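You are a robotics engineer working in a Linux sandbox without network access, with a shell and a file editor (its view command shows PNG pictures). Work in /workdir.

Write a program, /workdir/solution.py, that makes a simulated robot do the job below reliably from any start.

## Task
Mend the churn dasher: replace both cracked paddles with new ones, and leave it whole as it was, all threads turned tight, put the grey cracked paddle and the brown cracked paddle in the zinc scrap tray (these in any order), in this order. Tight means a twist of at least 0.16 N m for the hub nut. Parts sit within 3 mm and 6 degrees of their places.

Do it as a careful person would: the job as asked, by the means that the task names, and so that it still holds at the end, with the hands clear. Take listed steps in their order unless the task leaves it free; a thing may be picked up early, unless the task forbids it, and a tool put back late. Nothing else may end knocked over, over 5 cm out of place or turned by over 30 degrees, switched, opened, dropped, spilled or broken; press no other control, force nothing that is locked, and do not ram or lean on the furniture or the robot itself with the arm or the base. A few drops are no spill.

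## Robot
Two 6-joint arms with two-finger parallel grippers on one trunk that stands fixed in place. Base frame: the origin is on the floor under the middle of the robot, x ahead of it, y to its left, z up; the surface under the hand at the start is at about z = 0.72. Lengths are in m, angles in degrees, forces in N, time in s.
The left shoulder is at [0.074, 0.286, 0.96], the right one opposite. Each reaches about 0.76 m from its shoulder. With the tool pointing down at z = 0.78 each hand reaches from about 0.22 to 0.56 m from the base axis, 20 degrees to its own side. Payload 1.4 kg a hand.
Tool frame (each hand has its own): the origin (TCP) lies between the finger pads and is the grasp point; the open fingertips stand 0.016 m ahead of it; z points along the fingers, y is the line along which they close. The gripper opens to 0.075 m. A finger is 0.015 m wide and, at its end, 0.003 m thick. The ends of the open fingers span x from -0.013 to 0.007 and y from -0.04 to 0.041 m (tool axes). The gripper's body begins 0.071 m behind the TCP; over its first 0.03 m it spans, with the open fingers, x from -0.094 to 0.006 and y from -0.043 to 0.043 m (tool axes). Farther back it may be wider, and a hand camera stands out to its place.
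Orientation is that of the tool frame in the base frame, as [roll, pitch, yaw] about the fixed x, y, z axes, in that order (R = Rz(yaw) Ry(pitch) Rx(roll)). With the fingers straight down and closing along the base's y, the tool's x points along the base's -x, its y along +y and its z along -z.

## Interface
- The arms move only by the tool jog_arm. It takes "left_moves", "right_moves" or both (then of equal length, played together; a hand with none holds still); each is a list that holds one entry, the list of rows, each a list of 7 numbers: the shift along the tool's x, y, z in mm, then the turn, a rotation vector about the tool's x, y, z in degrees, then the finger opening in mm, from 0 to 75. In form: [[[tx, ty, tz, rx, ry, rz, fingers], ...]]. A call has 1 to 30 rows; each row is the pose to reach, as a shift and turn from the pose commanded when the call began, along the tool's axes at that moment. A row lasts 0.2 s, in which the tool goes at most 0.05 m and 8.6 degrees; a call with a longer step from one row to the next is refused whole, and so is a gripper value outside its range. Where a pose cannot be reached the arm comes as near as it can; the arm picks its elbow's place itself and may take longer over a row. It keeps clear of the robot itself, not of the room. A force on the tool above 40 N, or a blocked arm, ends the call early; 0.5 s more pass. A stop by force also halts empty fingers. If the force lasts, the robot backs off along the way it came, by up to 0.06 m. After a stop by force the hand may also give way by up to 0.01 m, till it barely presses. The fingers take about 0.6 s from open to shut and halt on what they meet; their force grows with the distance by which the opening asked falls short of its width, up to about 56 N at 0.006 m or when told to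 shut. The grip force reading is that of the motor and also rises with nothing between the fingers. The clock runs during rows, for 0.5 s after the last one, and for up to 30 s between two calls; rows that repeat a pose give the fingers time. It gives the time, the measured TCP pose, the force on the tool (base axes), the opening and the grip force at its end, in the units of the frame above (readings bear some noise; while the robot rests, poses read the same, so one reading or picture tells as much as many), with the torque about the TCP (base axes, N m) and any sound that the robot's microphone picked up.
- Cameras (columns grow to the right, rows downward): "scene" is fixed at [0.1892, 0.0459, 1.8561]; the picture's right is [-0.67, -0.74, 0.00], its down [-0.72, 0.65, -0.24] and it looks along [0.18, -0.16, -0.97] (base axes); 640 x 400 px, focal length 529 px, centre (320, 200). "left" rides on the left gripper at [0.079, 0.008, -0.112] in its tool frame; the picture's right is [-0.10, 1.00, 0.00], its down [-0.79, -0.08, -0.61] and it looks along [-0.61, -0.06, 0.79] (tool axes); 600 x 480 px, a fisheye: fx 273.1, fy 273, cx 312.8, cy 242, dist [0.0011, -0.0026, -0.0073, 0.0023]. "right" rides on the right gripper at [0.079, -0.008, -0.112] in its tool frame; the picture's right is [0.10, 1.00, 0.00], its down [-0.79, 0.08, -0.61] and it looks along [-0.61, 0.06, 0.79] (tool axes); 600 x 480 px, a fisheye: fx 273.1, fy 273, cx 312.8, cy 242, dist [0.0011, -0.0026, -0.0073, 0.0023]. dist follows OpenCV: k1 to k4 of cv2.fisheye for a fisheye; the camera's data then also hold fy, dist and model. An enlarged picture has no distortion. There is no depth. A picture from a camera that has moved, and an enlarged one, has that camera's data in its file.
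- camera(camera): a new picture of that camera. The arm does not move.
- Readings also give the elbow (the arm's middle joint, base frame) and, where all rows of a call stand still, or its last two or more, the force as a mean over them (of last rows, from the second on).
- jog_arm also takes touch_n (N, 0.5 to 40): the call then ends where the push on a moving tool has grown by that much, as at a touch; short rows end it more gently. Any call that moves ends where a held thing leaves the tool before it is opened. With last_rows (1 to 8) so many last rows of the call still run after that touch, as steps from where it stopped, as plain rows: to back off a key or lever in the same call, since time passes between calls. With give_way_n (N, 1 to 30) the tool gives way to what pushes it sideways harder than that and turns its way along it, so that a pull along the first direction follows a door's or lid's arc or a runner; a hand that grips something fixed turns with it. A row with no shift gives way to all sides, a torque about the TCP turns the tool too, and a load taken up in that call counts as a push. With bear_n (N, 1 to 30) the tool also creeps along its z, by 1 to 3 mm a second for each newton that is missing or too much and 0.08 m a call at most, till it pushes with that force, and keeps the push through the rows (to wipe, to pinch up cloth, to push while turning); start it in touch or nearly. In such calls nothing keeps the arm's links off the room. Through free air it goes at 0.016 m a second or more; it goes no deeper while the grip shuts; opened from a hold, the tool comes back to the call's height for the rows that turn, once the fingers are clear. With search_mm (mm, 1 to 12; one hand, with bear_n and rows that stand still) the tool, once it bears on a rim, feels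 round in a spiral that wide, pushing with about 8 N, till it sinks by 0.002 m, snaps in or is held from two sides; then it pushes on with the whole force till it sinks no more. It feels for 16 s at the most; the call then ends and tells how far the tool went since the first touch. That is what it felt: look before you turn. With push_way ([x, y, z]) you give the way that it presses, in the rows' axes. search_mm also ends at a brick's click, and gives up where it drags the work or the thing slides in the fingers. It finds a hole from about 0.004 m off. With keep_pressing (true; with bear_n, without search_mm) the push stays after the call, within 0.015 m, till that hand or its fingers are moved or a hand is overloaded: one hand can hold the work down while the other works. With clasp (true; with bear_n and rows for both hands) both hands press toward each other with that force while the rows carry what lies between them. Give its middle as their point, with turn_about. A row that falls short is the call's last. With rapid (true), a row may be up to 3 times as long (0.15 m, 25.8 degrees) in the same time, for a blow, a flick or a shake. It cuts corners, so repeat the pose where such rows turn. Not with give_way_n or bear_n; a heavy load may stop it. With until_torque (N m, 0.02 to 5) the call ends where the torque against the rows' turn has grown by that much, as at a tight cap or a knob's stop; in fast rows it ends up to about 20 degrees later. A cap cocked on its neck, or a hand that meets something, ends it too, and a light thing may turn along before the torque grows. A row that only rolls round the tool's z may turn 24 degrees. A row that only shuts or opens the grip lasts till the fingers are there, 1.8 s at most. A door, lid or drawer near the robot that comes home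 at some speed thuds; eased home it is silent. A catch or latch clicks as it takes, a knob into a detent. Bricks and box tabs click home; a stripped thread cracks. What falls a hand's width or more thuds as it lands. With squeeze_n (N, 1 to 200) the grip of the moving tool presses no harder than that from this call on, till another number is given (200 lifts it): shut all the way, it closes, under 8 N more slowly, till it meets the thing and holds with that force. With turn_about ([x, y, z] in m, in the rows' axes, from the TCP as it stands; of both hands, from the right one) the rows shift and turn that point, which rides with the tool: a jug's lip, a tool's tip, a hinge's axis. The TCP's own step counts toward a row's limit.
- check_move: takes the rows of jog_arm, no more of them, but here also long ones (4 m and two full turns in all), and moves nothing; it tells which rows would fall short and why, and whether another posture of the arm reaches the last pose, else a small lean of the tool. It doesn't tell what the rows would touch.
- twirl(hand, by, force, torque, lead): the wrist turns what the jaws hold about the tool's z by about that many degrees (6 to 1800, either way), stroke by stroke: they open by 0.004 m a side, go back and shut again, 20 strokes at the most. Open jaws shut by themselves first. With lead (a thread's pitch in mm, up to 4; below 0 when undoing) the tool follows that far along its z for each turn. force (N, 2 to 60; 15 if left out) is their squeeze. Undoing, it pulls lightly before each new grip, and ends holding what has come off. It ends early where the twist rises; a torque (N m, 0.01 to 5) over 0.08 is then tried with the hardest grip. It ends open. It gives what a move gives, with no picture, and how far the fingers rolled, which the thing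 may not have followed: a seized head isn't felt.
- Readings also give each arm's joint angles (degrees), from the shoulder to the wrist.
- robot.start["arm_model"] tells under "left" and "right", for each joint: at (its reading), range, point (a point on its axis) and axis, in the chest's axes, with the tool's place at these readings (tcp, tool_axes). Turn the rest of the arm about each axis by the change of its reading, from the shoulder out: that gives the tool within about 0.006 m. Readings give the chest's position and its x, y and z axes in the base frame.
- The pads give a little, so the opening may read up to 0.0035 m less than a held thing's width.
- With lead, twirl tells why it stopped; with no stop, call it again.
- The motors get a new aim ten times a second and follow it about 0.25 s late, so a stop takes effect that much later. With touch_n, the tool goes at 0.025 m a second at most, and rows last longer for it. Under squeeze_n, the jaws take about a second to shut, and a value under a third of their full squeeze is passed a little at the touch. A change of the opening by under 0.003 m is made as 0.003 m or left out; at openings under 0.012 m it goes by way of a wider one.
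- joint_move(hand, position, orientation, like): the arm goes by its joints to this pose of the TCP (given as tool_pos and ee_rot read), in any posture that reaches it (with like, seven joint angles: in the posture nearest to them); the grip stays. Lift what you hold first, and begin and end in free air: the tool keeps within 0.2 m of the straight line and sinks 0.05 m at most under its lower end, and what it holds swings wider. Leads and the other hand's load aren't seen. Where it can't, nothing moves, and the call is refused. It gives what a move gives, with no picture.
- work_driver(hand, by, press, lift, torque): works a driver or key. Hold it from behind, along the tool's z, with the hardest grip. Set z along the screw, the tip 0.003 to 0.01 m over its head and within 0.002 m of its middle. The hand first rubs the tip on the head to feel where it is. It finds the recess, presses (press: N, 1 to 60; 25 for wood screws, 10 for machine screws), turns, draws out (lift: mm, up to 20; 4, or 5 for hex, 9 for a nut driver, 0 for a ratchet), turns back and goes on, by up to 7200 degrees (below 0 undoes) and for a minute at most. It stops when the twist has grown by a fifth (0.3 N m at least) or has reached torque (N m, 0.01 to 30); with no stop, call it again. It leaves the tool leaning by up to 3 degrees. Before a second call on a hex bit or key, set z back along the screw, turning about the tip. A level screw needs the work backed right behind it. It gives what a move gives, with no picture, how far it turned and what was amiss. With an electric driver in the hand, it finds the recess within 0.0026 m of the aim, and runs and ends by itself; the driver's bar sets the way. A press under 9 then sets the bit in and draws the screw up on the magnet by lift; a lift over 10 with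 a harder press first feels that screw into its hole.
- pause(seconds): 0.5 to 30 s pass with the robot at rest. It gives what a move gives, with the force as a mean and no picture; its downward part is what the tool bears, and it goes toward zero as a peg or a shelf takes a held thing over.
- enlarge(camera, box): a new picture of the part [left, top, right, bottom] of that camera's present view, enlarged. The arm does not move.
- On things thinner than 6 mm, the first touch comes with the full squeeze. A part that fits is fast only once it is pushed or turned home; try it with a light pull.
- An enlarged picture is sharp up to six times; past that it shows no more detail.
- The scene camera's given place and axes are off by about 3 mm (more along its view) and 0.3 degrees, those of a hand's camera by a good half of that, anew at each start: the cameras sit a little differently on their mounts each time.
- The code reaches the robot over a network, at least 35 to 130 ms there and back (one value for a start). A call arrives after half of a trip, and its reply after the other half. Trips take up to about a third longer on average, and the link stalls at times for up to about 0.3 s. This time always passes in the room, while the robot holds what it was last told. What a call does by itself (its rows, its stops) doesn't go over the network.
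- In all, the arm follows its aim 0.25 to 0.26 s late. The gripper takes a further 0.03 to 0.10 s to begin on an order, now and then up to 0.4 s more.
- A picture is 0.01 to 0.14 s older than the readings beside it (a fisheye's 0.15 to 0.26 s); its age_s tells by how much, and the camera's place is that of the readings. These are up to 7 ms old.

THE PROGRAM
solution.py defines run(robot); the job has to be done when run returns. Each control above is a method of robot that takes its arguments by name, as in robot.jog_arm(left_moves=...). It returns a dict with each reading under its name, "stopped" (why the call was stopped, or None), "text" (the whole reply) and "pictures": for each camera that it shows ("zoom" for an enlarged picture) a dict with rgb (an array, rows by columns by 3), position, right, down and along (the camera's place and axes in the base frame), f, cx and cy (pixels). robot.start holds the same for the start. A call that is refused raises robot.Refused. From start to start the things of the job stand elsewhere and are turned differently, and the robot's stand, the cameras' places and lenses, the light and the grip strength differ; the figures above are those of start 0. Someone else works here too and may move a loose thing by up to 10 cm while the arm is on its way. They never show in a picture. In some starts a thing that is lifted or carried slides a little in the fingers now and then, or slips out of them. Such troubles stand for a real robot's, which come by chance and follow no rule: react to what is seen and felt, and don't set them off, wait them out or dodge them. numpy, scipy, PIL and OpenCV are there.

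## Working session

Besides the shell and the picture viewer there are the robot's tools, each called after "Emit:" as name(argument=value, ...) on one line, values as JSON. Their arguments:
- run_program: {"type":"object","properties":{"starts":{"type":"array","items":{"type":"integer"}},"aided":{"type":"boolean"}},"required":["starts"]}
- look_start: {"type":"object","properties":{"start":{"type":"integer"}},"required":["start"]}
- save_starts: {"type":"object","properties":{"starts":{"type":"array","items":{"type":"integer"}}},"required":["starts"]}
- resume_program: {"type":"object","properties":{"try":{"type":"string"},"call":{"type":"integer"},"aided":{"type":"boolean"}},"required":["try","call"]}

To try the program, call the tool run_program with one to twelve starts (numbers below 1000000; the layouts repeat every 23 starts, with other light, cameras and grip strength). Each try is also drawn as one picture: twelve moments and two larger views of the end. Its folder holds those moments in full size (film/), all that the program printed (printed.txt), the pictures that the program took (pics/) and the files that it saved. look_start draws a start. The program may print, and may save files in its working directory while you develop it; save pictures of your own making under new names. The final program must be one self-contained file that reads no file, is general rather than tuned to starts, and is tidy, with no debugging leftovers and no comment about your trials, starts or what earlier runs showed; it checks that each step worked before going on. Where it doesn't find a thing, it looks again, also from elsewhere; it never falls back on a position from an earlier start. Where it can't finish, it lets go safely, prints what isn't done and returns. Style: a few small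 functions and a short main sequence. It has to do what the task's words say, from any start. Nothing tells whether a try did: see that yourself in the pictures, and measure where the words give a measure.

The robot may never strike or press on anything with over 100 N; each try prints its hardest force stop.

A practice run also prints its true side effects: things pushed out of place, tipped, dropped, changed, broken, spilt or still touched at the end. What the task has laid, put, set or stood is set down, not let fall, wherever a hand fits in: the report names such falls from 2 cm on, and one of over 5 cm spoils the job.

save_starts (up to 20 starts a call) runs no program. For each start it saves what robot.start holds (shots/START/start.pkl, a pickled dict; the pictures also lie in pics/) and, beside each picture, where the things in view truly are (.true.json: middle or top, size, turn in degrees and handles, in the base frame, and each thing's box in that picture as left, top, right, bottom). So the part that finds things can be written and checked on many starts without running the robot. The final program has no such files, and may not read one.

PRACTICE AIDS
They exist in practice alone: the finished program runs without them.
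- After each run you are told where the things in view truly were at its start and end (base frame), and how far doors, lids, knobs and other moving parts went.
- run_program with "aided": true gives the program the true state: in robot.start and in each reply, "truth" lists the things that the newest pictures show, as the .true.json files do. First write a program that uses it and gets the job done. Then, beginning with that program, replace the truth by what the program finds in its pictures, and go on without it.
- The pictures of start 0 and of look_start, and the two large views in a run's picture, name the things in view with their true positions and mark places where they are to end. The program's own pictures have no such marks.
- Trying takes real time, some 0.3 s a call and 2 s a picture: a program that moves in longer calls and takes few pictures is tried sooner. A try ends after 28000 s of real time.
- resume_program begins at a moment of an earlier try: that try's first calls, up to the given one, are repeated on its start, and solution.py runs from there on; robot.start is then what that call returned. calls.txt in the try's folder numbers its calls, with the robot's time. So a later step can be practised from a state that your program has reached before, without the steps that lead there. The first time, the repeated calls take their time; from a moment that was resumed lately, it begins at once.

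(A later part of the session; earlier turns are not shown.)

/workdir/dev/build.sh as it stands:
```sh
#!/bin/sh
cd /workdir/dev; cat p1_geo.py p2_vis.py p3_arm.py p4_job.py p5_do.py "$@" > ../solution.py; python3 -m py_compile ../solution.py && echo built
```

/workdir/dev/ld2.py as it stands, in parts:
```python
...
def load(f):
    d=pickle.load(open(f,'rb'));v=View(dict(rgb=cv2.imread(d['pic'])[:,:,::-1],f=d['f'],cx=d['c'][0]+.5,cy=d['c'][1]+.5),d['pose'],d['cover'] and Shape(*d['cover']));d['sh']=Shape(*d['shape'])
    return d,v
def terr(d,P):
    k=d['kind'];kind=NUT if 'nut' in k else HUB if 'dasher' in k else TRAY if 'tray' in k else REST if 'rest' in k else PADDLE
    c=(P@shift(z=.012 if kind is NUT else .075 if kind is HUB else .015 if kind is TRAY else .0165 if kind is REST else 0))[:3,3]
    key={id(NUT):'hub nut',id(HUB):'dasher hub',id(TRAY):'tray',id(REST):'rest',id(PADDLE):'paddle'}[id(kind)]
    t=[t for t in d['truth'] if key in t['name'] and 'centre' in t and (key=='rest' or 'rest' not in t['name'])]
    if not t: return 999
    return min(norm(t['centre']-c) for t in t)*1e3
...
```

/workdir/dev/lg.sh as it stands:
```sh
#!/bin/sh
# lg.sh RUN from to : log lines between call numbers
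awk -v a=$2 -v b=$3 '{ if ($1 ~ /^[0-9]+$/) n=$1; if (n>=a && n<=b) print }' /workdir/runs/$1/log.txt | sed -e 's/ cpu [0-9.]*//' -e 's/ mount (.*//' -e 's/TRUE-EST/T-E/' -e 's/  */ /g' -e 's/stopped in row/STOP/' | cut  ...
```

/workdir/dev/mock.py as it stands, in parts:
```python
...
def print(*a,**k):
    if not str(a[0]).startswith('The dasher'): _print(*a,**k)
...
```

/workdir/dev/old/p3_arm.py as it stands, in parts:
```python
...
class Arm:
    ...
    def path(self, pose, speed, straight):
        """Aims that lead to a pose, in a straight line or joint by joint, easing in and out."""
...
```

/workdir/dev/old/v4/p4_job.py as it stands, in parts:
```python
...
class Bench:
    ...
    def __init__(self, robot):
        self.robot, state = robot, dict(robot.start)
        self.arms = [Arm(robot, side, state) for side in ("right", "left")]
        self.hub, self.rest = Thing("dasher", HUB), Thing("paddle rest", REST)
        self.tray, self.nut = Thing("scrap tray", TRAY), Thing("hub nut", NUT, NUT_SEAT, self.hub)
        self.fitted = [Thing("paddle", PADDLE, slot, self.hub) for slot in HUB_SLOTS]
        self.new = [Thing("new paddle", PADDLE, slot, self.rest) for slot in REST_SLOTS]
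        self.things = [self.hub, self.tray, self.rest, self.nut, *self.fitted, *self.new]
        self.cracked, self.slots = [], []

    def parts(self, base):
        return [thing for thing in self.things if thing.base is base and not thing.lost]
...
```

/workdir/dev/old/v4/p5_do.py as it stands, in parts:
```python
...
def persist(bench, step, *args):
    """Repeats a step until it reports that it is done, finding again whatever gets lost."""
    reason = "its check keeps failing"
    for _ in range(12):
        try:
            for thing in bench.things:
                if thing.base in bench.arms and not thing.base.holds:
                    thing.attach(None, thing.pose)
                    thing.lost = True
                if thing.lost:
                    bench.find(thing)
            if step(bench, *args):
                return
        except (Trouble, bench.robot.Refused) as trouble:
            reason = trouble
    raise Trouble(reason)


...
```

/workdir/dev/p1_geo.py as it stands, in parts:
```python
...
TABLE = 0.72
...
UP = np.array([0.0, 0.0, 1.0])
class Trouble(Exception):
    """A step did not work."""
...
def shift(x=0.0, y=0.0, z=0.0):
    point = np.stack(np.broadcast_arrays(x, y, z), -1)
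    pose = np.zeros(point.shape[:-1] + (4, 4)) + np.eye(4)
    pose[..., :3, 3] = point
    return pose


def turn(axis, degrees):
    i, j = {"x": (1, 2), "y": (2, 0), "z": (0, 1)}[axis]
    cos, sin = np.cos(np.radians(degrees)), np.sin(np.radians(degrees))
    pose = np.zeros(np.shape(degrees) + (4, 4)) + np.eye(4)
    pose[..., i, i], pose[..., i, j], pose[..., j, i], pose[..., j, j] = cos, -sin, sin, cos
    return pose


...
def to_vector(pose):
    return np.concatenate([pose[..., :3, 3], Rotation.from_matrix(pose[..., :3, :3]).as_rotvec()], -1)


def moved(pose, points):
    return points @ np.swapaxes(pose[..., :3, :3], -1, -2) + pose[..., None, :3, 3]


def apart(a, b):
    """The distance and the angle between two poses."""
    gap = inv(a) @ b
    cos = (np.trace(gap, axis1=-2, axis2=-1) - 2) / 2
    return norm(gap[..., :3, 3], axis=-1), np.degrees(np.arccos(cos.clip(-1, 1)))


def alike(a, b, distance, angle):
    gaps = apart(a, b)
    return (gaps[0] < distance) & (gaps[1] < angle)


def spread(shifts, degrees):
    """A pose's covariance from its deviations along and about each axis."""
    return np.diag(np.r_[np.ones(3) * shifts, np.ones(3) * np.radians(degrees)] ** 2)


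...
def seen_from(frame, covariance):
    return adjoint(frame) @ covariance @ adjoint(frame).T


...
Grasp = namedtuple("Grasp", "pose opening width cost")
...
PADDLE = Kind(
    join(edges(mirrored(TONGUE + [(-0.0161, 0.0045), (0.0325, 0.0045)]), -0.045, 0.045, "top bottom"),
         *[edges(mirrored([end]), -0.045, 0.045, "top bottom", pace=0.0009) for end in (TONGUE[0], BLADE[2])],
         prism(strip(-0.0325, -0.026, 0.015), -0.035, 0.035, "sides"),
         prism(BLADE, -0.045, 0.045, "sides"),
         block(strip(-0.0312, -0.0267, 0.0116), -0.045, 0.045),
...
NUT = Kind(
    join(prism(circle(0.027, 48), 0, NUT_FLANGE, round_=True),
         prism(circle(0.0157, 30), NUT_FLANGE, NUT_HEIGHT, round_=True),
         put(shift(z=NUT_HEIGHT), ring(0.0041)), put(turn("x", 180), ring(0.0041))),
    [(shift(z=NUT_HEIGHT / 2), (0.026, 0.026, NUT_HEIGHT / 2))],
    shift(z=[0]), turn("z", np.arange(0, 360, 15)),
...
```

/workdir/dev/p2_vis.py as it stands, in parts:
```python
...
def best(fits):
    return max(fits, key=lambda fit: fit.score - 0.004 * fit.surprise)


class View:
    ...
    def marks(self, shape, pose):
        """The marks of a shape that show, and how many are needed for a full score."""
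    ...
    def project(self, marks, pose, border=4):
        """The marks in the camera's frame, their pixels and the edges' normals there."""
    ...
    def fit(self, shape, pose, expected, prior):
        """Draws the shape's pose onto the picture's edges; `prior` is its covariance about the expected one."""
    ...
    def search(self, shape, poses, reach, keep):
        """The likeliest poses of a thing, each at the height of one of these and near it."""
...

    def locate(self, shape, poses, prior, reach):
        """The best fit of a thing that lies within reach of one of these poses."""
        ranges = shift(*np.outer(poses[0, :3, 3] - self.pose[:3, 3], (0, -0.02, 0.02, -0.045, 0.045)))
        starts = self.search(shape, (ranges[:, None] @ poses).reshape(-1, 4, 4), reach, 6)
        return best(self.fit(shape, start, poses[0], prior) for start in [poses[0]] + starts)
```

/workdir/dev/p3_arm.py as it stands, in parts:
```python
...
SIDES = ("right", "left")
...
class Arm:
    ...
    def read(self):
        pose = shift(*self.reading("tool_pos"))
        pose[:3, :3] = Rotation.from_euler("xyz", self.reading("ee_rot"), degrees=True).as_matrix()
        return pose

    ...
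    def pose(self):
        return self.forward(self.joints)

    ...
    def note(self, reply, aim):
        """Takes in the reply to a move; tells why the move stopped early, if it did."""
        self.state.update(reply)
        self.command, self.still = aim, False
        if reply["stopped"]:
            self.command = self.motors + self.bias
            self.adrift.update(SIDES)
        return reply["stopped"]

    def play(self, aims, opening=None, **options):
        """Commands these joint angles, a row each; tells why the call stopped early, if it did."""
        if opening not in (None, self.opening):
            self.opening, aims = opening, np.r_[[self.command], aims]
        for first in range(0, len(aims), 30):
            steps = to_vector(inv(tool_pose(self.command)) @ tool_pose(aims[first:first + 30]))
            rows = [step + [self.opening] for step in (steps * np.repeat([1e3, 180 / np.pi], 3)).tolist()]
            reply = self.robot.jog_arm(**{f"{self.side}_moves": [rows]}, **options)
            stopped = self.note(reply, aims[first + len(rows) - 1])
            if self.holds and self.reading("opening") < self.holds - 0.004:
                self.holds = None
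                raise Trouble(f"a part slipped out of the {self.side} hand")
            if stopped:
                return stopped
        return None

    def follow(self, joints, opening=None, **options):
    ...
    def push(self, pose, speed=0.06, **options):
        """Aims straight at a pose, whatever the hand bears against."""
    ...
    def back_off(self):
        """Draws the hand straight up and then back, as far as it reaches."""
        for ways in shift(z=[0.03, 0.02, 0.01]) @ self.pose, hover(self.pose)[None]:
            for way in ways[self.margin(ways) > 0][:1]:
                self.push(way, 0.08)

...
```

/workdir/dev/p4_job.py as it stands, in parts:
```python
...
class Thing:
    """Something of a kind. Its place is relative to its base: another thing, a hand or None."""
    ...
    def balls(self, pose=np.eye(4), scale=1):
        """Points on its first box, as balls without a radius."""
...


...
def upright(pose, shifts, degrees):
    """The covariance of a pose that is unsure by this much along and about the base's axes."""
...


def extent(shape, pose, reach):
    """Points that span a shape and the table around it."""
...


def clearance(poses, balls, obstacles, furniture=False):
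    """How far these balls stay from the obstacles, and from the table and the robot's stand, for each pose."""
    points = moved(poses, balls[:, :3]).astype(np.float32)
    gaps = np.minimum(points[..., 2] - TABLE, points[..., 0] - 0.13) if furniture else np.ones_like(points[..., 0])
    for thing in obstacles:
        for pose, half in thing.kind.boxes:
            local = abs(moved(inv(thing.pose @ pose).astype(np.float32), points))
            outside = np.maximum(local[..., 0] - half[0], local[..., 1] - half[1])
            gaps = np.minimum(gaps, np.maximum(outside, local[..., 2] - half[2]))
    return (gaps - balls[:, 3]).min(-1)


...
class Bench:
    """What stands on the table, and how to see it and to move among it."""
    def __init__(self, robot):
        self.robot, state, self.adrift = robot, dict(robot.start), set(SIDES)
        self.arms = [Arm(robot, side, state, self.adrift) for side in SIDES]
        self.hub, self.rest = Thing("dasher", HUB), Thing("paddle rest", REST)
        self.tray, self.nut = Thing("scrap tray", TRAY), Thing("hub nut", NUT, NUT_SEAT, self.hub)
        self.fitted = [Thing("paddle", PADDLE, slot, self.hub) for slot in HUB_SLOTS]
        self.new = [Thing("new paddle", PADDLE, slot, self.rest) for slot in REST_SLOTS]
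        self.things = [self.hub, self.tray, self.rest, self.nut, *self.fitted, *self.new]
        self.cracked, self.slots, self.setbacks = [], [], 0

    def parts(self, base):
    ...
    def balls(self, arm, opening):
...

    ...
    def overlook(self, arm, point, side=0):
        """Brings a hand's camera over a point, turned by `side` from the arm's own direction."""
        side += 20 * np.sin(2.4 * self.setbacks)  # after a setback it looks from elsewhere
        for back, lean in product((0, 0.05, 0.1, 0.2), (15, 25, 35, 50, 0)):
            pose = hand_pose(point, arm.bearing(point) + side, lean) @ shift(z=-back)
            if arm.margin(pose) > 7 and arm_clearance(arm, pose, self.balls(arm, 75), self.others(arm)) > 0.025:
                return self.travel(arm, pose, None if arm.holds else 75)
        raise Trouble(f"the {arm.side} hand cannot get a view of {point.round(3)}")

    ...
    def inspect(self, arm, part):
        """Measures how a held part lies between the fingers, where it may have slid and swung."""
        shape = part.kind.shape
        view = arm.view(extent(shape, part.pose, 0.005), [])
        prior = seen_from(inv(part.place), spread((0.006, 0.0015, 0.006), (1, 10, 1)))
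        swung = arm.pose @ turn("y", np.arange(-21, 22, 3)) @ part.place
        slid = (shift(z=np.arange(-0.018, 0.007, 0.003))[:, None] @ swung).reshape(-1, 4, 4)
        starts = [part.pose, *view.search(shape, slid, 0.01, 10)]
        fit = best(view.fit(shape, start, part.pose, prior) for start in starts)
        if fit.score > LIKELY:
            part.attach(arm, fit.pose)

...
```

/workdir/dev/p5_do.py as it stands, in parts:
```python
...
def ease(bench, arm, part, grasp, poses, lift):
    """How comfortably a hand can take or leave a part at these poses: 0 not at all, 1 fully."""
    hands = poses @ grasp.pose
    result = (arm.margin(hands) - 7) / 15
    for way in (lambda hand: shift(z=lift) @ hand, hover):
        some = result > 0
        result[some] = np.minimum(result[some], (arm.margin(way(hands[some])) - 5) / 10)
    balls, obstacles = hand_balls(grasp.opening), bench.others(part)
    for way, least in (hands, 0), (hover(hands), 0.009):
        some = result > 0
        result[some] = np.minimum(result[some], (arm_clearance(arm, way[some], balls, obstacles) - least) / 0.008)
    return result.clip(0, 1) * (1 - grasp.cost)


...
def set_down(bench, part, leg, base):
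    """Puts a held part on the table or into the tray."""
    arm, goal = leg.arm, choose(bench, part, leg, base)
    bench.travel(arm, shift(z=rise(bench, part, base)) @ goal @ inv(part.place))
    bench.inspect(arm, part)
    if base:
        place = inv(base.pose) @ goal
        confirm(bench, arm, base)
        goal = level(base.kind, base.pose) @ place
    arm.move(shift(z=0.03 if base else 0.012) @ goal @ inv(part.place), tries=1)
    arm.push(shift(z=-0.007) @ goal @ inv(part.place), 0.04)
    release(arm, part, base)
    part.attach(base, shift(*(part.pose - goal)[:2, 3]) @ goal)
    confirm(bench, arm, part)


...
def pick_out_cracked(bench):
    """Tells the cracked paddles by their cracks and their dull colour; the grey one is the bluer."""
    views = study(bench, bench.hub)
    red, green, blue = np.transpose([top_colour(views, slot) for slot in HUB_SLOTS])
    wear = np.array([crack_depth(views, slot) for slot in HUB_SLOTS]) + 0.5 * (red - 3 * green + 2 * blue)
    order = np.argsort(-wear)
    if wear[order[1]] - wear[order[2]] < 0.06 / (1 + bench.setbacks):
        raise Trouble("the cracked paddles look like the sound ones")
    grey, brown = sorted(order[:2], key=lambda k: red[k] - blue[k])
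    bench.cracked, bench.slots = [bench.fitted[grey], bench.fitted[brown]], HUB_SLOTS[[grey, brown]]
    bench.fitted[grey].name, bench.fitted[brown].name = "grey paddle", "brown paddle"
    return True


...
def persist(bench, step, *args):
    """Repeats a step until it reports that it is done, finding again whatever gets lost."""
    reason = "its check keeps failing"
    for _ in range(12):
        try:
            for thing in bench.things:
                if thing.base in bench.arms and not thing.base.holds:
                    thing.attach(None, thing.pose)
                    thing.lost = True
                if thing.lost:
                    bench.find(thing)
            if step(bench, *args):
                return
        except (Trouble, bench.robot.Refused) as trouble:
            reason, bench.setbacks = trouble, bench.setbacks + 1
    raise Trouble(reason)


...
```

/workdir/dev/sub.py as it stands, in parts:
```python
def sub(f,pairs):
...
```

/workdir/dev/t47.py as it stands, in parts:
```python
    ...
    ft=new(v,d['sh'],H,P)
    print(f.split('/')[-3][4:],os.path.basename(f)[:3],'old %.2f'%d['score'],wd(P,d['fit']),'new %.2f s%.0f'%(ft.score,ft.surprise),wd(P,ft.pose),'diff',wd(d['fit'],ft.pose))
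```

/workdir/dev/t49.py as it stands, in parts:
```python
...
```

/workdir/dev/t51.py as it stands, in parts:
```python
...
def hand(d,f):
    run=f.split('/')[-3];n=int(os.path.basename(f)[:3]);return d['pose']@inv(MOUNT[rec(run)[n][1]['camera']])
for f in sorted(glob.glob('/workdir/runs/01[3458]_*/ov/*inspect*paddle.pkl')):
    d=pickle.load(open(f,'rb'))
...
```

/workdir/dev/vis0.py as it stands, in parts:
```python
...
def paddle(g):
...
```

```bash
cd /workdir/dev; cat > t52.py <<'EOF'
src=open('t51.py').read().split("for f in sorted")[0];exec(src)
def alt(v,sh,H,P,side,down,sw):
    place=inv(H)@P
    prior=seen_from(inv(place),spread((side,0.0015,side),(1,sw,1)))+upright(P,(0,0,down),0)
    seeds=(shift(z=np.arange(-0.018,0.007,0.003))[:,None]@H@turn('y',np.arange(-21,22,3))@place).reshape(-1,4,4)
    if not hasattr(v,'st'): v.st=v.search(sh,seeds,0.01,10)
    return best(v.fit(sh,s,P,prior) for s in [P]+v.st)
for f in sorted(glob.glob('/workdir/runs/01[3458]_*/ov/*inspect*paddle.pkl')):
    d=pickle.load(open(f,'rb'))
    if d['score']>.55 and norm(d['fit'][:3,3]-d['start'][:3,3])<.004: continue
    d,v=load(f);H=hand(d,f);P=d['start'];o='';big=0
    for a in (.006,0,10),(.003,.008,10),(.0018,.008,10):
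        ft=alt(v,d['sh'],H,P,*a);M=ft.pose@inv(P)
        tcp=(M@H)[:3,3]-H[:3,3];ax=H[:3,1];side=np.cross(ax,UP);big=max(big,norm(tcp),apart(P,ft.pose)[1]/1e3)
        o+=' | %.2f d%5.1f s%5.1f w%5.1f e%3.0f'%(ft.score,-tcp[2]*1e3,tcp@side*1e3,np.degrees(to_vector(inv(H)@M@H)[4]),terr(d,ft.pose))
    if big>.003: print(f.split('/')[-3].replace('start','').ljust(8),os.path.basename(f)[:3],'F' if abs(P[2,2])<.5 else ' ',o.replace('e999',''))
EOF
OMP_NUM_THREADS=1 python3 t52.py
```

```text
013_11   232    | 0.60 d  4.3 s -4.2 w  0.9 e  4 | 0.54 d  7.1 s -0.8 w  2.6 e  6 | 0.54 d  7.2 s -0.7 w  2.6 e  6
013_14   376 F  | 0.67 d  0.3 s  4.5 w  0.1 e  1 | 0.67 d  0.3 s  4.5 w  0.1 e  1 | 0.67 d  0.3 s  4.5 w  0.1 e  1
013_20   352 F  | 0.70 d -0.0 s  6.7 w -0.1 e  1 | 0.68 d -0.0 s  6.7 w -0.1 e  1 | 0.53 d -0.5 s  6.5 w -1.3 e  1
013_3    152    | 0.55 d -0.8 s  4.9 w 15.0 e  7 | 0.55 d -0.8 s  4.9 w 15.0 e  7 | 0.53 d  1.6 s  2.5 w  9.1 e  6
013_3    202    | 0.63 d  3.5 s -0.3 w  0.6 e  3 | 0.63 d  3.5 s -0.3 w  0.6 e  3 | 0.63 d  3.5 s -0.3 w  0.6 e  3
013_5    147    | 0.65 d -3.4 s -3.1 w -1.2 e  8 | 0.65 d -3.4 s -3.1 w -1.2 e  8 | 0.65 d -3.4 s -3.1 w -1.1 e  8
013_5    151    | 0.50 d -4.6 s -3.9 w  2.7 e  8 | 0.50 d -4.6 s -3.9 w  2.7 e  8 | 0.50 d -3.6 s -2.6 w  3.4 e  7
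013_5    199    | 0.66 d  2.4 s -3.0 w  0.6 e  3 | 0.66 d  2.4 s -3.0 w  0.6 e  3 | 0.66 d  2.4 s -2.9 w  0.6 e  3
013_5    319 F  | 0.65 d -0.0 s 10.8 w -1.4 e  5 | 0.65 d -0.0 s 10.8 w -1.4 e  5 | 0.50 d -0.5 s  9.9 w -1.2 e  5
014_10   139    | 0.71 d  8.8 s -0.4 w -7.4 e  2 | 0.71 d  8.9 s -0.4 w -7.4 e  2 | 0.71 d  8.9 s -0.4 w -7.3 e  2
014_10   190    | 0.71 d  9.5 s -0.2 w -6.9 e  0 | 0.71 d  9.5 s -0.2 w -6.9 e  0 | 0.71 d  9.5 s -0.2 w -6.9 e  0
014_10   193    | 0.65 d 16.9 s -0.3 w -7.5 e  3 | 0.65 d 16.9 s -0.3 w -7.5 e  4 | 0.65 d 16.9 s -0.3 w -7.5 e  4
014_10   196    | 0.72 d 11.9 s  1.5 w  7.2 e  3 | 0.72 d 11.9 s  1.5 w  7.2 e  3 | 0.72 d 11.8 s  1.5 w  7.2 e  3
014_11   130    | 0.51 d  3.4 s -1.0 w  4.6 e  3 | 0.51 d  3.4 s -1.0 w  4.6 e  3 | 0.51 d  3.4 s -0.9 w  4.6 e  3
014_11   238    | 0.63 d  5.9 s -0.5 w  0.6 e  2 | 0.63 d  5.9 s -0.5 w  0.6 e  2 | 0.63 d  5.9 s -0.5 w  0.6 e  2
014_12   167    | 0.73 d -5.0 s -3.8 w -1.2 e  7 | 0.73 d -5.0 s -3.8 w -1.2 e  7 | 0.73 d -5.0 s -3.7 w -1.2 e  7
014_12   223    | 0.63 d  7.8 s -4.9 w  4.6 e  4 | 0.63 d  7.8 s -4.9 w  4.6 e  4 | 0.61 d 10.7 s -1.9 w  6.3 e  6
014_15   178    | 0.58 d  8.1 s  0.1 w  0.6 e  2 | 0.58 d  8.1 s  0.1 w  0.6 e  2 | 0.59 d  8.4 s  0.5 w  0.8 e  3
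014_22   146    | 0.56 d  2.2 s -0.5 w  3.4 e  3 | 0.56 d  2.2 s -0.5 w  3.4 e  3 | 0.57 d  2.2 s -0.5 w  3.4 e  3
014_3    156    | 0.70 d -4.2 s -3.6 w -1.3 e  6 | 0.70 d -4.2 s -3.6 w -1.3 e  6 | 0.70 d -4.2 s -3.5 w -1.3 e  6
015_42   135    | 0.72 d  6.9 s -0.6 w -4.5  | 0.72 d  6.9 s -0.6 w -4.5  | 0.72 d  6.9 s -0.6 w -4.5 
015_44   093    | 0.67 d  5.3 s -1.9 w  0.7  | 0.67 d  5.3 s -1.8 w  0.7  | 0.67 d  5.3 s -1.8 w  0.7 
015_44   115    | 0.66 d  2.5 s -3.7 w  2.0  | 0.66 d  2.5 s -3.7 w  2.0  | 0.66 d  2.6 s -3.6 w  2.1 
015_44   214    | 0.65 d  5.9 s  0.1 w  1.4  | 0.66 d  5.9 s  0.1 w  1.4  | 0.65 d  5.9 s  0.1 w  1.4 
015_46   170    | 0.68 d  6.9 s -3.2 w  3.4  | 0.59 d 11.1 s  1.5 w  5.8  | 0.59 d 11.1 s  1.4 w  5.8 
015_48   115    | 0.67 d  5.0 s -1.9 w  0.8  | 0.67 d  5.0 s -1.9 w  0.8  | 0.67 d  5.1 s -1.8 w  0.9 
015_51   140    | 0.83 d 12.0 s -1.4 w -5.8  | 0.83 d 12.0 s -1.3 w -5.8  | 0.83 d 12.0 s -1.3 w -5.8 
015_51   143    | 0.76 d  8.5 s -0.5 w  8.2  | 0.75 d  8.5 s -0.5 w  8.2  | 0.75 d  8.5 s -0.5 w  8.2 
018_102  216    | 0.60 d  5.6 s  1.5 w -0.7  | 0.71 d  4.4 s -1.6 w -0.2  | 0.71 d  4.4 s -1.6 w -0.2 
018_102  261    | 0.65 d -0.9 s  2.7 w -3.0  | 0.65 d -1.0 s  2.7 w -3.0  | 0.64 d -1.0 s  2.6 w -3.0 
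018_103  179    | 0.70 d -4.0 s -3.3 w -1.3  | 0.70 d -4.0 s -3.3 w -1.3  | 0.70 d -3.9 s -3.2 w -1.2 
018_105  253    | 0.57 d  3.9 s -3.4 w -0.8  | 0.57 d  3.9 s -3.3 w -0.8  | 0.57 d  4.0 s -3.3 w -0.8 
018_120  166    | 0.58 d -4.3 s -3.4 w -1.2  | 0.59 d -3.0 s -1.6 w -0.3  | 0.59 d -2.9 s -1.6 w -0.3 
018_120  228    | 0.66 d -4.6 s -3.7 w -1.3  | 0.66 d -4.6 s -3.7 w -1.3  | 0.66 d -4.6 s -3.6 w -1.3 
018_122  170    | 0.70 d  3.8 s  3.3 w  1.5  | 0.70 d  3.8 s  3.3 w  1.5  | 0.68 d  1.5 s  1.3 w  0.6 
018_122  216    | 0.66 d  5.3 s  4.0 w  1.7  | 0.66 d  5.3 s  4.0 w  1.7  | 0.63 d  1.8 s  1.9 w -0.6 
018_129  113    | 0.67 d  5.5 s -0.6 w -1.2  | 0.67 d  5.5 s -0.6 w -1.2  | 0.67 d  5.5 s -0.6 w -1.2 
018_51   116    | 0.66 d 17.9 s  6.1 w 25.3  | 0.59 d -0.3 s -0.8 w  0.1  | 0.59 d -0.3 s -0.8 w  0.1 
018_51   165    | 0.69 d -4.5 s -3.1 w -1.2  | 0.69 d -4.4 s -3.1 w -1.2  | 0.69 d -4.4 s -3.0 w -1.2 
```

```bash
cd /workdir/dev; sh lg.sh 018_start51 108 128 200; OMP_NUM_THREADS=1 python3 t49.py 018_start51/116
```

```text
110 213.2 r move<descend<pick<take_out 3 [472.4 -193.5 876.2|179.8 30.6 135.8] err (0.4 0.6 0.5|-0.0 -0.2 0.3) q [81.] F [2. 2. 1.] Mz -0.01 op 35.9 
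111 214.3 r move<descend<pick<take_out 3 [473.0 -195.3 858.7|179.9 30.4 135.1] err (0.9 -1.2 1.0|0.1 -0.0 -0.3) q [82.] F [-1. 1. 1.] Mz 0.04 op 35.9 
112 215.5 r move<descend<pick<take_out 3 [471.6 -194.5 840.0|180.0 30.4 135.3] err (-0.5 -0.3 0.3|0.0 0.0 -0.2) q [85.] F [ 0. -0. 2.] Mz -0.01 op 35.9 
113 216.5 r fingers<pick<take_out 1 [471.9 -194.5 839.9|179.9 30.5 135.3] err (-0.1 -0.4 0.1|-0.0 -0.1 -0.2) q [85.] F [1. 1. 2.] Mz 0.00 op 8.0 
114 219.4 r pick<take_out 12 [472.6 -194.3 949.8|-179.9 30.5 135.8] err (0.7 0.2 -0.1|-0.1 0.1 0.4) q [68.] F [-0. -0. -3.] Mz 0.00 op 8.0 
 INSPECT brown paddle #116 [0.66 0.59 0.58] n154 d(-8.3 6.7 -15.1|17.6 18.3 1.0) 
117 224.9 r travel<set_down<take_out 15 [396.8 -445.9 855.5|179.5 54.7 149.0] err (-1.9 1.6 -4.2|0.3 0.6 0.3) q [137.] F [-0. 1. 2.] Mz 0.00 op 8.0 
 INSPECT brown paddle #119 [0.6 0.58 0.54] n155 d(-0.2 0.7 -0.4|0.8 -0.2 -0.1) 
120 228.2 r move<set_down<take_out 4 [396.9 -447.1 820.7|-178.4 55.2 150.6] err (-2.2 0.4 -1.3|-0.2 0.6 0.2) q [139.] F [ 0. -1. 1.] Mz 0.02 op 8.0 
121 229.4 r set_down<take_out 3 [401.3 -446.8 807.0|-179.2 56.4 149.9] err (2.2 0.7 3.9|-0.4 -0.6 0.1) q [140.] F [-2. 1. 3.] Mz 0.02 op 8.0 
122 230.2 r release<set_down<take_out 1 [401.3 -446.7 807.4|-179.4 56.6 149.5] err (-0.0 0.1 0.4|0.0 -0.2 -0.2) q [140.] F [-1. 0. 2.] Mz -0.02 op 8.0 
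123 231.1 r fingers<release<set_down<take_out 1 [401.2 -446.4 807.3|-179.4 56.6 149.4] err (-0.1 0.4 0.4|0.0 -0.2 -0.2) q [140.] F [-0. -1. 1.] Mz -0.01 op 35.9 
124 232.3 r back_off<release<set_down<take_out 3 [405.1 -447.7 844.9|179.9 57.9 148.9] err (3.9 -1.3 7.6|-0.4 -1.3 -0.1) q [139.] F [ 1. -1. -3.] Mz 0.01 op 35.9 
125 233.5 r back_off<release<set_down<take_out 3 [389.9 -436.4 863.4|-179.5 57.7 149.6] err (3.0 1.3 5.1|-0.5 -1.0 0.2) q [141.] F [ 2. -2. -1.] Mz 0.06 op 35.9 
 LOOK brown paddle #127 [0.71 0.65 0.59] n271 d(16.8 -9.0 2.5|-0.3 0.3 -0.8) 
===== fit_new 0 at call 127
128 237.9 r withdraw<travel<pick<fit_new 10 [242.5 -500.2 980.7|-180.0 0.8 150.2] err (2.5 -0.2 0.7|-0.4 -0.6 0.2) q [83.] F [-3. 4. -3.] Mz 0.02 op 35.9 
0.59 s0.2 [-0.9  0.4  0.3 -0.2  0.4 -0.1]
0.59 s0.2 [-0.9  0.4  0.3 -0.2  0.4 -0.1]
0.66 s15.1 [ -6.1   4.7 -16.5  17.6  18.3   1. ]
0.54 s10.4 [ -7.5   6.  -13.3  15.1  15.7   1. ]
0.49 s3.6 [-5.3  4.  -7.1  7.9  8.5  0.9]
0.59 s2.4 [-6.1  4.8  2.6  0.7  1.   0.7]
0.53 s3.7 [-5.3  4.  -7.1  8.   8.4  0.9]
0.41 s2.2 [-0.9  0.4 -5.9  4.4  5.6  0.2]
0.48 s8.0 [ -8.4   6.8 -13.2  10.   10.3   1. ]
0.54 s6.7 [ -7.3   5.8 -10.1  11.9  12.3   1. ]
0.48 s7.6 [ -6.5   5.1 -13.5   9.1   9.4   1. ]
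```

View /workdir/v/a.png

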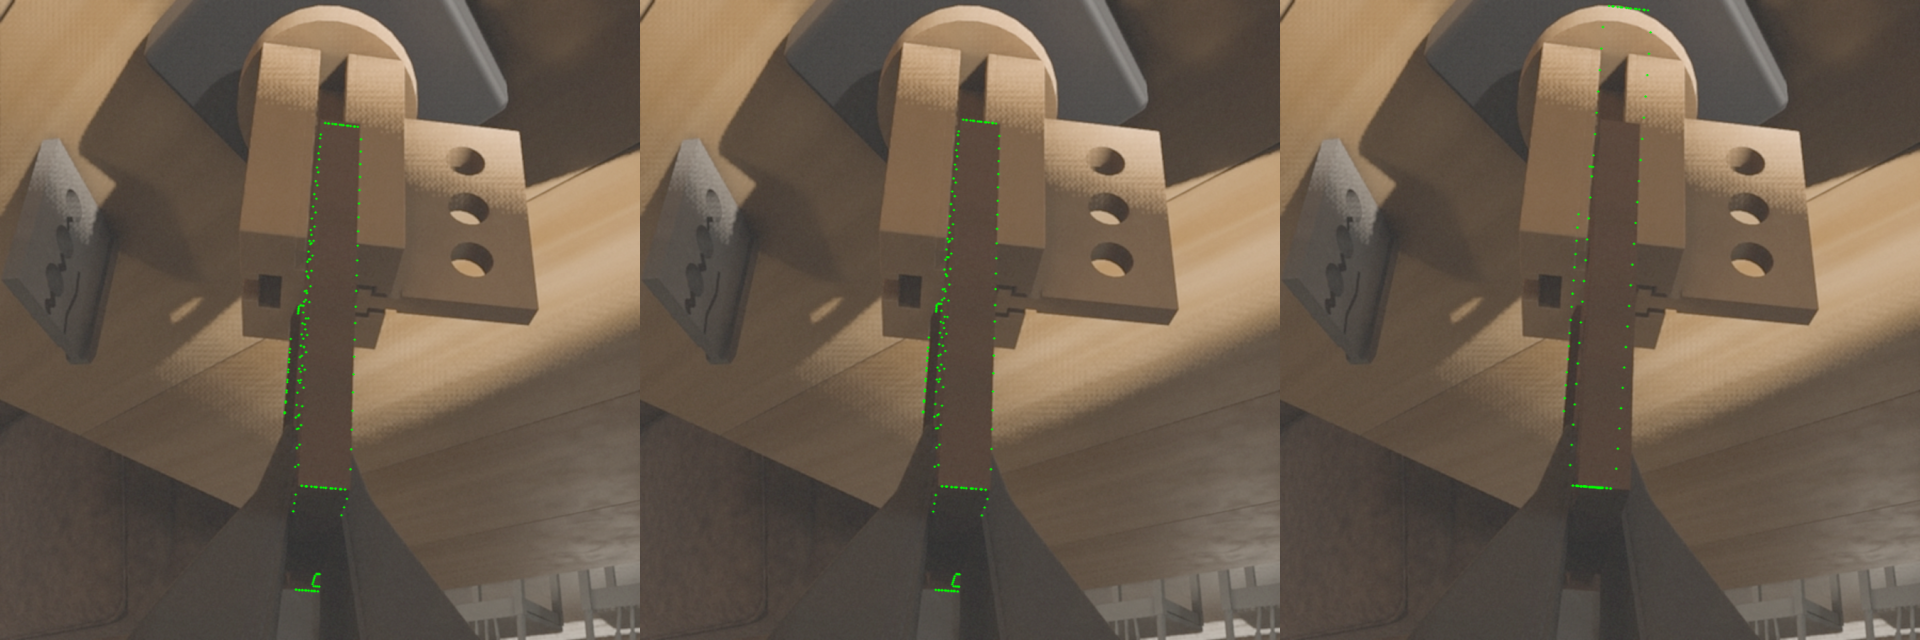

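```bash
cd /workdir/dev; cat > t53.py <<'EOF'
src=open('t51.py').read().split("for f in sorted")[0];exec(src)
def count(v,sh,P): return len(v.project(v.marks(sh,P)[0],P)[0])
def cands(v,sh,H,P,side,down,sw,keep):
    place=inv(H)@P
    prior=seen_from(inv(place),spread((side,0.0015,side),(1,sw,1)))+upright(P,(0,0,down),0)
    seeds=(shift(z=np.arange(-0.018,0.007,0.003))[:,None]@H@turn('y',np.arange(-21,22,3))@place).reshape(-1,4,4)
    return prior,[v.fit(sh,s,P,prior) for s in [P]+v.search(sh,seeds,0.01,keep)]
def show(ft):
    M=ft.pose@inv(P);tcp=(M@H)[:3,3]-H[:3,3];ax=H[:3,1];side=np.cross(ax,UP)
    return (' | %.2f d%5.1f s%5.1f w%5.1f e%3.0f'%(ft.score,-tcp[2]*1e3,tcp@side*1e3,np.degrees(to_vector(inv(H)@M@H)[4]),terr(d,ft.pose))).replace('e999','')
part=int(sys.argv[1]);n=0
for k,f in enumerate(sorted(glob.glob('/workdir/runs/01[3458]_*/ov/*inspect*paddle.pkl'))):
    if k%2!=part: continue
    d,v=load(f);H=hand(d,f);P=d['start'];sh=d['sh'];n+=1
    prior,F=cands(v,sh,H,P,.004,.007,10,10);n0=count(v,sh,P)
    norm_=lambda ft:ft._replace(score=ft.score*min(1,(10+count(v,sh,ft.pose))/(10+n0)))
    a=best(F);G=[norm_(x) for x in F];b=best(G)
    ray=b.pose[:3,3]-v.pose[:3,3];ray/=norm(ray)
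    c=best([b]+[norm_(v.fit(sh,s,P,prior)) for s in shift(*np.outer(ray,(-.006,-.003,.003,.006)))@b.pose])
    if not(alike(a.pose,b.pose,.0012,1.2) and alike(a.pose,c.pose,.0012,1.2)) or not alike(c.pose,P,.007,6):
        print(f.split('/')[-3].replace('start','').ljust(8),os.path.basename(f)[:3],'F' if abs(P[2,2])<.5 else ' ','nom %.2f'%F[0].score,show(a),show(b),show(c),flush=True)
print(n)
EOF
export OMP_NUM_THREADS=1; python3 t53.py 0 > o1.txt & python3 t53.py 1 > o2.txt; wait; sort o1.txt o2.txt
```

```text
013_11   173   nom 0.55  | 0.55 d -1.3 s -2.2 w  2.4 e  4  | 0.55 d -1.3 s -2.2 w  2.4 e  4  | 0.58 d  1.8 s  1.7 w  4.5 e  5
013_11   232   nom 0.32  | 0.54 d  7.0 s -0.9 w  2.5 e  6  | 0.54 d  7.0 s -0.9 w  2.5 e  6  | 0.60 d  4.3 s -4.2 w  0.9 e  4
013_13   124   nom 0.57  | 0.62 d  5.5 s  2.7 w  5.9 e  4  | 0.62 d  5.5 s  2.7 w  5.9 e  4  | 0.62 d  2.7 s -1.8 w  2.9 e  1
013_20   177   nom 0.62  | 0.62 d  0.0 s  0.1 w  0.2 e  4  | 0.61 d  0.0 s  0.1 w  0.2 e  4  | 0.62 d  1.2 s  1.6 w  0.9 e  5
013_22   095   nom 0.71  | 0.71 d -0.1 s  0.3 w  0.3 e  4  | 0.53 d  3.6 s  5.5 w  6.3 e  6  | 0.53 d  3.9 s  4.7 w  5.3 e  6
013_3    152   nom 0.40  | 0.55 d -0.8 s  4.9 w 15.0 e  7  | 0.51 d -0.8 s  4.9 w 15.0 e  7  | 0.51 d -0.8 s  4.9 w 15.0 e  7
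013_5    319 F nom 0.24  | 0.65 d -0.0 s 10.8 w -1.4 e  5  | 0.65 d -0.0 s 10.8 w -1.4 e  5  | 0.65 d -0.0 s 10.8 w -1.4 e  5
014_10   139   nom 0.45  | 0.71 d  8.9 s -0.4 w -7.4 e  2  | 0.71 d  8.9 s -0.4 w -7.4 e  2  | 0.71 d  8.9 s -0.4 w -7.4 e  2
014_10   190   nom 0.44  | 0.71 d  9.5 s -0.2 w -6.9 e  0  | 0.71 d  9.5 s -0.2 w -6.9 e  0  | 0.71 d  9.5 s -0.2 w -6.9 e  0
014_10   193   nom 0.21  | 0.65 d 16.9 s -0.3 w -7.5 e  3  | 0.65 d 16.9 s -0.3 w -7.5 e  3  | 0.65 d 16.9 s -0.3 w -7.5 e  3
014_10   196   nom 0.45  | 0.72 d 11.9 s  1.5 w  7.2 e  3  | 0.72 d 11.9 s  1.5 w  7.2 e  3  | 0.72 d 11.9 s  1.5 w  7.2 e  3
014_12   223   nom 0.31  | 0.63 d  7.8 s -4.9 w  4.6 e  4  | 0.63 d  7.8 s -4.9 w  4.6 e  4  | 0.63 d  7.8 s -4.9 w  4.6 e  4
014_15   178   nom 0.40  | 0.58 d  8.1 s  0.1 w  0.6 e  2  | 0.58 d  8.1 s  0.1 w  0.6 e  2  | 0.58 d  8.1 s  0.1 w  0.6 e  2
014_15   182   nom 0.44  | 0.48 d  6.7 s  3.4 w  7.3 e  6  | 0.48 d  6.7 s  3.4 w  7.3 e  6  | 0.55 d  6.6 s  4.3 w  6.2 e  7
014_8    117   nom 0.81  | 0.81 d -0.3 s -0.8 w  0.3 e  4  | 0.64 d -1.5 s  3.5 w  5.1 e  5  | 0.64 d -1.5 s  3.5 w  5.1 e  5
015_42   135   nom 0.43  | 0.72 d  6.9 s -0.6 w -4.5   | 0.72 d  6.9 s -0.6 w -4.5   | 0.72 d  6.9 s -0.6 w -4.5 
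015_42   193   nom 0.74  | 0.74 d -0.0 s -0.0 w  0.0   | 0.69 d  0.5 s  1.0 w -0.4   | 0.69 d  0.5 s  1.0 w -0.4 
015_46   170   nom 0.41  | 0.63 d  7.7 s -2.3 w  3.9   | 0.63 d  7.7 s -2.3 w  3.9   | 0.71 d  5.6 s -4.6 w  2.6 
015_51   140   nom 0.34  | 0.83 d 12.0 s -1.3 w -5.8   | 0.83 d 12.0 s -1.3 w -5.8   | 0.83 d 12.0 s -1.3 w -5.8 
015_51   143   nom 0.33  | 0.75 d  8.5 s -0.5 w  8.2   | 0.75 d  8.5 s -0.5 w  8.2   | 0.75 d  8.5 s -0.5 w  8.2 
015_52   151   nom 0.46  | 0.74 d  4.2 s -1.9 w -7.0   | 0.74 d  4.2 s -1.9 w -7.0   | 0.74 d  4.2 s -1.9 w -7.0 
018_102  216   nom 0.49  | 0.63 d  5.1 s  0.0 w -0.4   | 0.63 d  5.1 s  0.0 w -0.4   | 0.71 d  4.4 s -1.6 w -0.2 
369
369
```

```bash
cd /workdir/dev; cat > ed7.py <<'EOF'
from sub import sub
sub('p3_arm.py',[
('''        self.command, self.still = aim, False
        if reply["stopped"]:
            self.command = self.motors + self.bias
            self.adrift.update(SIDES)
        return reply["stopped"]
''','''        stopped = reply["stopped"] or "out of reach" in reply["text"]
        self.command, self.still = self.motors + self.bias if stopped else aim, False
        self.adrift.update(SIDES if stopped else ())
        return stopped
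'''),
('''"""Takes in the reply to a move; tells why the move stopped early, if it did."""''','''"""Takes in the reply to a move; tells whether the move was stopped or fell short."""'''),
('''"""Commands these joint angles, a row each; tells why the call stopped early, if it did."""''','''"""Commands these joint angles, a row each; tells whether the move ended early."""'''),
('''            if stopped:
                return stopped
        return None
''','''            if stopped:
                return True
        return False
'''),
])
sub('p4_job.py',[
('''    """How far these balls stay from the obstacles, and from the table and the robot's stand, for each pose."""
    points = moved(poses, balls[:, :3]).astype(np.float32)
    gaps = np.minimum(points[..., 2] - TABLE, points[..., 0] - 0.13) if furniture else np.ones_like(points[..., 0])
''','''    """How far these balls stay from the obstacles, and from the table and the robot's body, for each pose."""
    points = moved(poses, balls[:, :3]).astype(np.float32)
    x, z = points[..., 0], points[..., 2]
    gaps = np.minimum(z - TABLE, (z - 0.92).clip(x - 0.18, x - 0.13)) if furniture else np.ones_like(x)
'''),
('''        self.cracked, self.slots, self.setbacks = [], [], 0
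''','''        self.cracked, self.slots = [], []
        self.setbacks = []  # for each failed attempt, the poses of the hands
'''),
('''np.sin(2.4 * self.setbacks)''','''np.sin(2.4 * len(self.setbacks))'''),
('''        """Measures how a held part lies between the fingers, where it may have slid and swung."""
        shape = part.kind.shape
        view = arm.view(extent(shape, part.pose, 0.005), [])
        prior = seen_from(inv(part.place), spread((0.006, 0.0015, 0.006), (1, 10, 1)))
        swung = arm.pose @ turn("y", np.arange(-21, 22, 3)) @ part.place
        slid = (shift(z=np.arange(-0.018, 0.007, 0.003))[:, None] @ swung).reshape(-1, 4, 4)
        starts = [part.pose, *view.search(shape, slid, 0.01, 10)]
        fit = best(view.fit(shape, start, part.pose, prior) for start in starts)
''','''        """Measures how a held part lies between the fingers, where it may have slid down and swung."""
        view = arm.view(extent(part.kind.shape, part.pose, 0.005), [])
        shape, pose = part.kind.shape, part.pose
        prior = seen_from(inv(part.place), spread((0.004, 0.0015, 0.004), (1, 7, 1))) + upright(pose, 0.007 * UP, 0)
        swung = arm.pose @ turn("y", np.arange(-15, 16, 3)) @ part.place
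        slid = (shift(z=np.arange(-0.018, 0.007, 0.003))[:, None] @ swung).reshape(-1, 4, 4)
        starts = [pose, arm.pose @ inv(part.grasp.pose), *view.search(shape, slid, 0.01, 10)]
        fit = best(view.fit(shape, start, pose, prior) for start in starts)
        fit = best([fit] + [view.fit(shape, start, pose, prior) for start in view.ranges(fit.pose) @ fit.pose])
'''),
])
sub('p2_vis.py',[
('''    def locate(self, shape, poses, prior, reach):
        """The best fit of a thing that lies within reach of one of these poses."""
        ranges = shift(*np.outer(poses[0, :3, 3] - self.pose[:3, 3], (0, -0.02, 0.02, -0.045, 0.045)))
        starts = self.search(shape, (ranges[:, None] @ poses).reshape(-1, 4, 4), reach, 6)
''','''    def ranges(self, pose):
        """Small shifts of a thing along the line of sight, where a fit is least sure."""
        return shift(*np.outer(pose[:3, 3] - self.pose[:3, 3], (0, -0.02, 0.02, -0.045, 0.045)))

    def locate(self, shape, poses, prior, reach):
        """The best fit of a thing that lies within reach of one of these poses."""
        starts = self.search(shape, (self.ranges(poses[0])[:, None] @ poses).reshape(-1, 4, 4), reach, 6)
'''),
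])
sub('p5_do.py',[
('''    return result.clip(0, 1) * (1 - grasp.cost)
''','''    result = result.clip(0, 1) * (1 - grasp.cost)
    for setback in bench.setbacks:
        result[alike(hands, setback[arm], 0.075, 15)] *= 0.4
    return result
'''),
('''    """How comfortably a hand can take or leave a part at these poses: 0 not at all, 1 fully."""''',
'''    """How comfortably, from 0 to 1, a hand can take or leave a part at these poses; less where it has failed."""'''),
('''    arm.push(shift(z=-0.007) @ goal @ inv(part.place), 0.04)
''','''    arm.push(shift(z=-0.007) @ goal @ inv(part.place), 0.04)
    if (part.pose - goal)[2, 3] > 0.018:
        arm.back_off()
        raise Trouble(f"the {part.name} does not go down")
'''),
('''0.06 / (1 + bench.setbacks)''','''0.06 / (1 + len(bench.setbacks))'''),
('''            reason, bench.setbacks = trouble, bench.setbacks + 1
''','''            reason = trouble
            bench.setbacks.append({arm: arm.pose for arm in bench.arms})
'''),
])
EOF
python3 ed7.py; ./build.sh rec.py; cat > t54.py <<'EOF'
src=open('t51.py').read().split("for f in sorted")[0];exec(src)
import types
def show(ft):
    M=ft@inv(P);tcp=(M@H)[:3,3]-H[:3,3];ax=H[:3,1];side=np.cross(ax,UP)
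    return (' | d%5.1f s%5.1f w%5.1f e%3.0f'%(-tcp[2]*1e3,tcp@side*1e3,np.degrees(to_vector(inv(H)@M@H)[4]),terr(d,ft))).replace('e999','')
part=int(sys.argv[1]);n=0;T=0
for k,f in enumerate(sorted(glob.glob('/workdir/runs/01[3458]_*/ov/*inspect*.pkl'))):
    if k%2!=part: continue
    d,v=load(f);H=hand(d,f);P=d['start'];n+=1
    arm=types.SimpleNamespace(pose=H,view=lambda *a:v);t=Thing('x',NUT if 'nut' in f else PADDLE,inv(H)@P,arm);t.grasp=Grasp(inv(P)@H,0,0,0)
    t0=time.time();Bench.inspect(None,arm,t);T+=time.time()-t0
    if not alike(t.pose,d['fit'],.0015,2): print(f.split('/')[-3].replace('start','').ljust(8),os.path.basename(f)[:20],'F' if abs(P[2,2])<.5 else ' ','old %.2f'%d['score'],show(d['fit']),show(t.pose),flush=True)
print(n,T/n)
EOF
export OMP_NUM_THREADS=1; python3 t54.py 0 > o1.txt & python3 t54.py 1 > o2.txt; wait; sort o1.txt o2.txt; grep -h -E "^[0-9]+ [0-9.]+ [lr] set_down<" ../runs/018*/log.txt | sed -E 's/.*(set_down<[a-z_]*).*err \(([-0-9.]+) ([-0-9.]+) ([-0-9.]+).*/\1 \4/' | awk '{printf "%s %d\n",$1,$2-7}' | sort -k1,1 -k2n | uniq -c | awk '{printf "%s:%s(x%s) ",substr($2,10,5),$3,$1}'
```

```text
built
013_11   232_inspect_new_padd   old 0.49  | d  3.4 s -2.5 w  3.4 e  4  | d  4.3 s -4.2 w  0.9 e  4
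013_13   124_inspect_brown_pa   old 0.57  | d  0.7 s -0.4 w -1.1 e  4  | d  2.7 s -1.8 w  2.9 e  1
013_20   177_inspect_new_padd   old 0.62  | d  0.0 s  0.1 w  0.2 e  4  | d  1.2 s  1.6 w  0.9 e  5
013_20   220_inspect_new_padd   old 0.67  | d -0.9 s -0.4 w  0.0 e  8  | d  0.4 s  1.2 w  0.8 e  8
013_3    152_inspect_new_padd   old 0.54  | d  2.1 s  1.9 w  7.8 e  5  | d -0.8 s  4.9 w 15.0 e  7
013_5    079_inspect_grey_pad   old 0.66  | d -0.2 s  0.9 w  0.7 e  4  | d -2.0 s  3.6 w  5.4 e  4
013_5    151_inspect_new_padd   old 0.55  | d -1.6 s -5.8 w -2.3 e  5  | d -4.6 s -3.9 w  2.7 e  8
013_7    177_inspect_new_padd   old 0.64  | d  0.4 s  0.8 w  0.0 e  8  | d  2.0 s  2.9 w  1.1 e  9
014_10   190_inspect_new_padd   old 0.45  | d -1.1 s -0.3 w -2.0 e 11  | d  9.5 s -0.2 w -6.9 e  0
014_10   193_inspect_new_padd   old 0.44  | d  6.3 s -4.0 w-14.7 e  8  | d 16.9 s -0.3 w -7.5 e  4
014_10   196_inspect_new_padd   old 0.48  | d  5.9 s -0.7 w  6.2 e  6  | d 11.9 s  1.5 w  7.2 e  3
014_11   133_inspect_brown_pa   old 0.57  | d -0.3 s  0.6 w  0.9 e  4  | d  0.9 s -1.5 w -2.3 e  4
014_11   210_inspect_new_padd   old 0.65  | d -0.0 s -0.1 w -0.0 e  1  | d  1.5 s  1.2 w  0.6 e  3
014_15   178_inspect_new_padd   old 0.54  | d  6.2 s  0.9 w -3.1 e  6  | d  8.1 s  0.1 w  0.6 e  2
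014_15   229_inspect_new_padd   old 0.63  | d -1.1 s -1.9 w  0.6 e  2  | d  0.5 s  0.2 w  1.6 e  4
014_22   146_inspect_brown_pa   old 0.54  | d  2.1 s  1.9 w  2.2 e  5  | d  2.2 s -0.5 w  3.4 e  3
014_8    167_inspect_new_padd   old 0.60  | d  0.6 s  1.0 w  0.6 e  5  | d -0.8 s -1.0 w -0.3 e  4
015_46   170_inspect_new_padd   old 0.47  | d  7.1 s -2.0 w 10.8   | d  5.6 s -4.6 w  2.6 
015_46   223_inspect_new_padd   old 0.75  | d -0.1 s -0.0 w -0.0   | d  2.4 s  2.0 w  0.9 
015_47   194_inspect_new_padd   old 0.71  | d  0.1 s  0.1 w  0.0   | d  3.1 s  2.7 w  1.2 
015_51   119_inspect_brown_pa   old 0.66  | d  1.2 s  2.2 w -0.9   | d  0.0 s -0.1 w -0.0 
015_51   140_inspect_new_padd   old 0.48  | d  4.2 s -2.3 w-13.9   | d 12.0 s -1.3 w -5.8 
015_52   124_inspect_brown_pa   old 0.65  | d -1.4 s -2.7 w -1.6   | d  2.2 s  4.2 w  2.4 
015_52   151_inspect_new_padd   old 0.67  | d  3.0 s -3.4 w -7.6   | d  4.2 s -1.9 w -7.0 
018_101  171_inspect_new_padd   old 0.66  | d  0.1 s  0.5 w -0.1   | d  1.3 s  2.1 w  0.7 
018_101  221_inspect_new_padd   old 0.66  | d  1.6 s  2.6 w  0.8   | d  0.3 s  1.0 w -0.0 
018_102  216_inspect_new_padd   old 0.58  | d  4.9 s -4.6 w  2.8   | d  4.4 s -1.6 w -0.2 
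018_120  166_inspect_new_padd   old 0.58  | d -4.3 s -3.4 w -1.2   | d -3.0 s -1.6 w -0.3 
018_135  198_inspect_new_padd   old 0.72  | d  1.3 s  1.7 w  0.9   | d -1.3 s -1.6 w -0.7 
018_51   116_inspect_brown_pa   old 0.66  | d 16.5 s  3.2 w 25.3   | d -0.3 s -0.8 w  0.1 
464 0.5840844291037527
464 0.5984433329310911
fit_n:-3(x8) fit_n:-2(x2) fit_n:-1(x9) fit_n:0(x4) scrap:0(x2) scrap:1(x2) scrap:2(x2) scrap:3(x3) scrap:4(x2) scrap:5(x4) scrap:6(x5) scrap:7(x2) scrap:8(x1) scrap:9(x1) set_a:1(x1) take_:-3(x1) take_:-2(x4) take_:-1(x6) take_:0(x1) take_:-3(x2) take_:-2(x1) take_:0(x16) take_:1(x1) take_:2(x2) take_:13(x1) 
```

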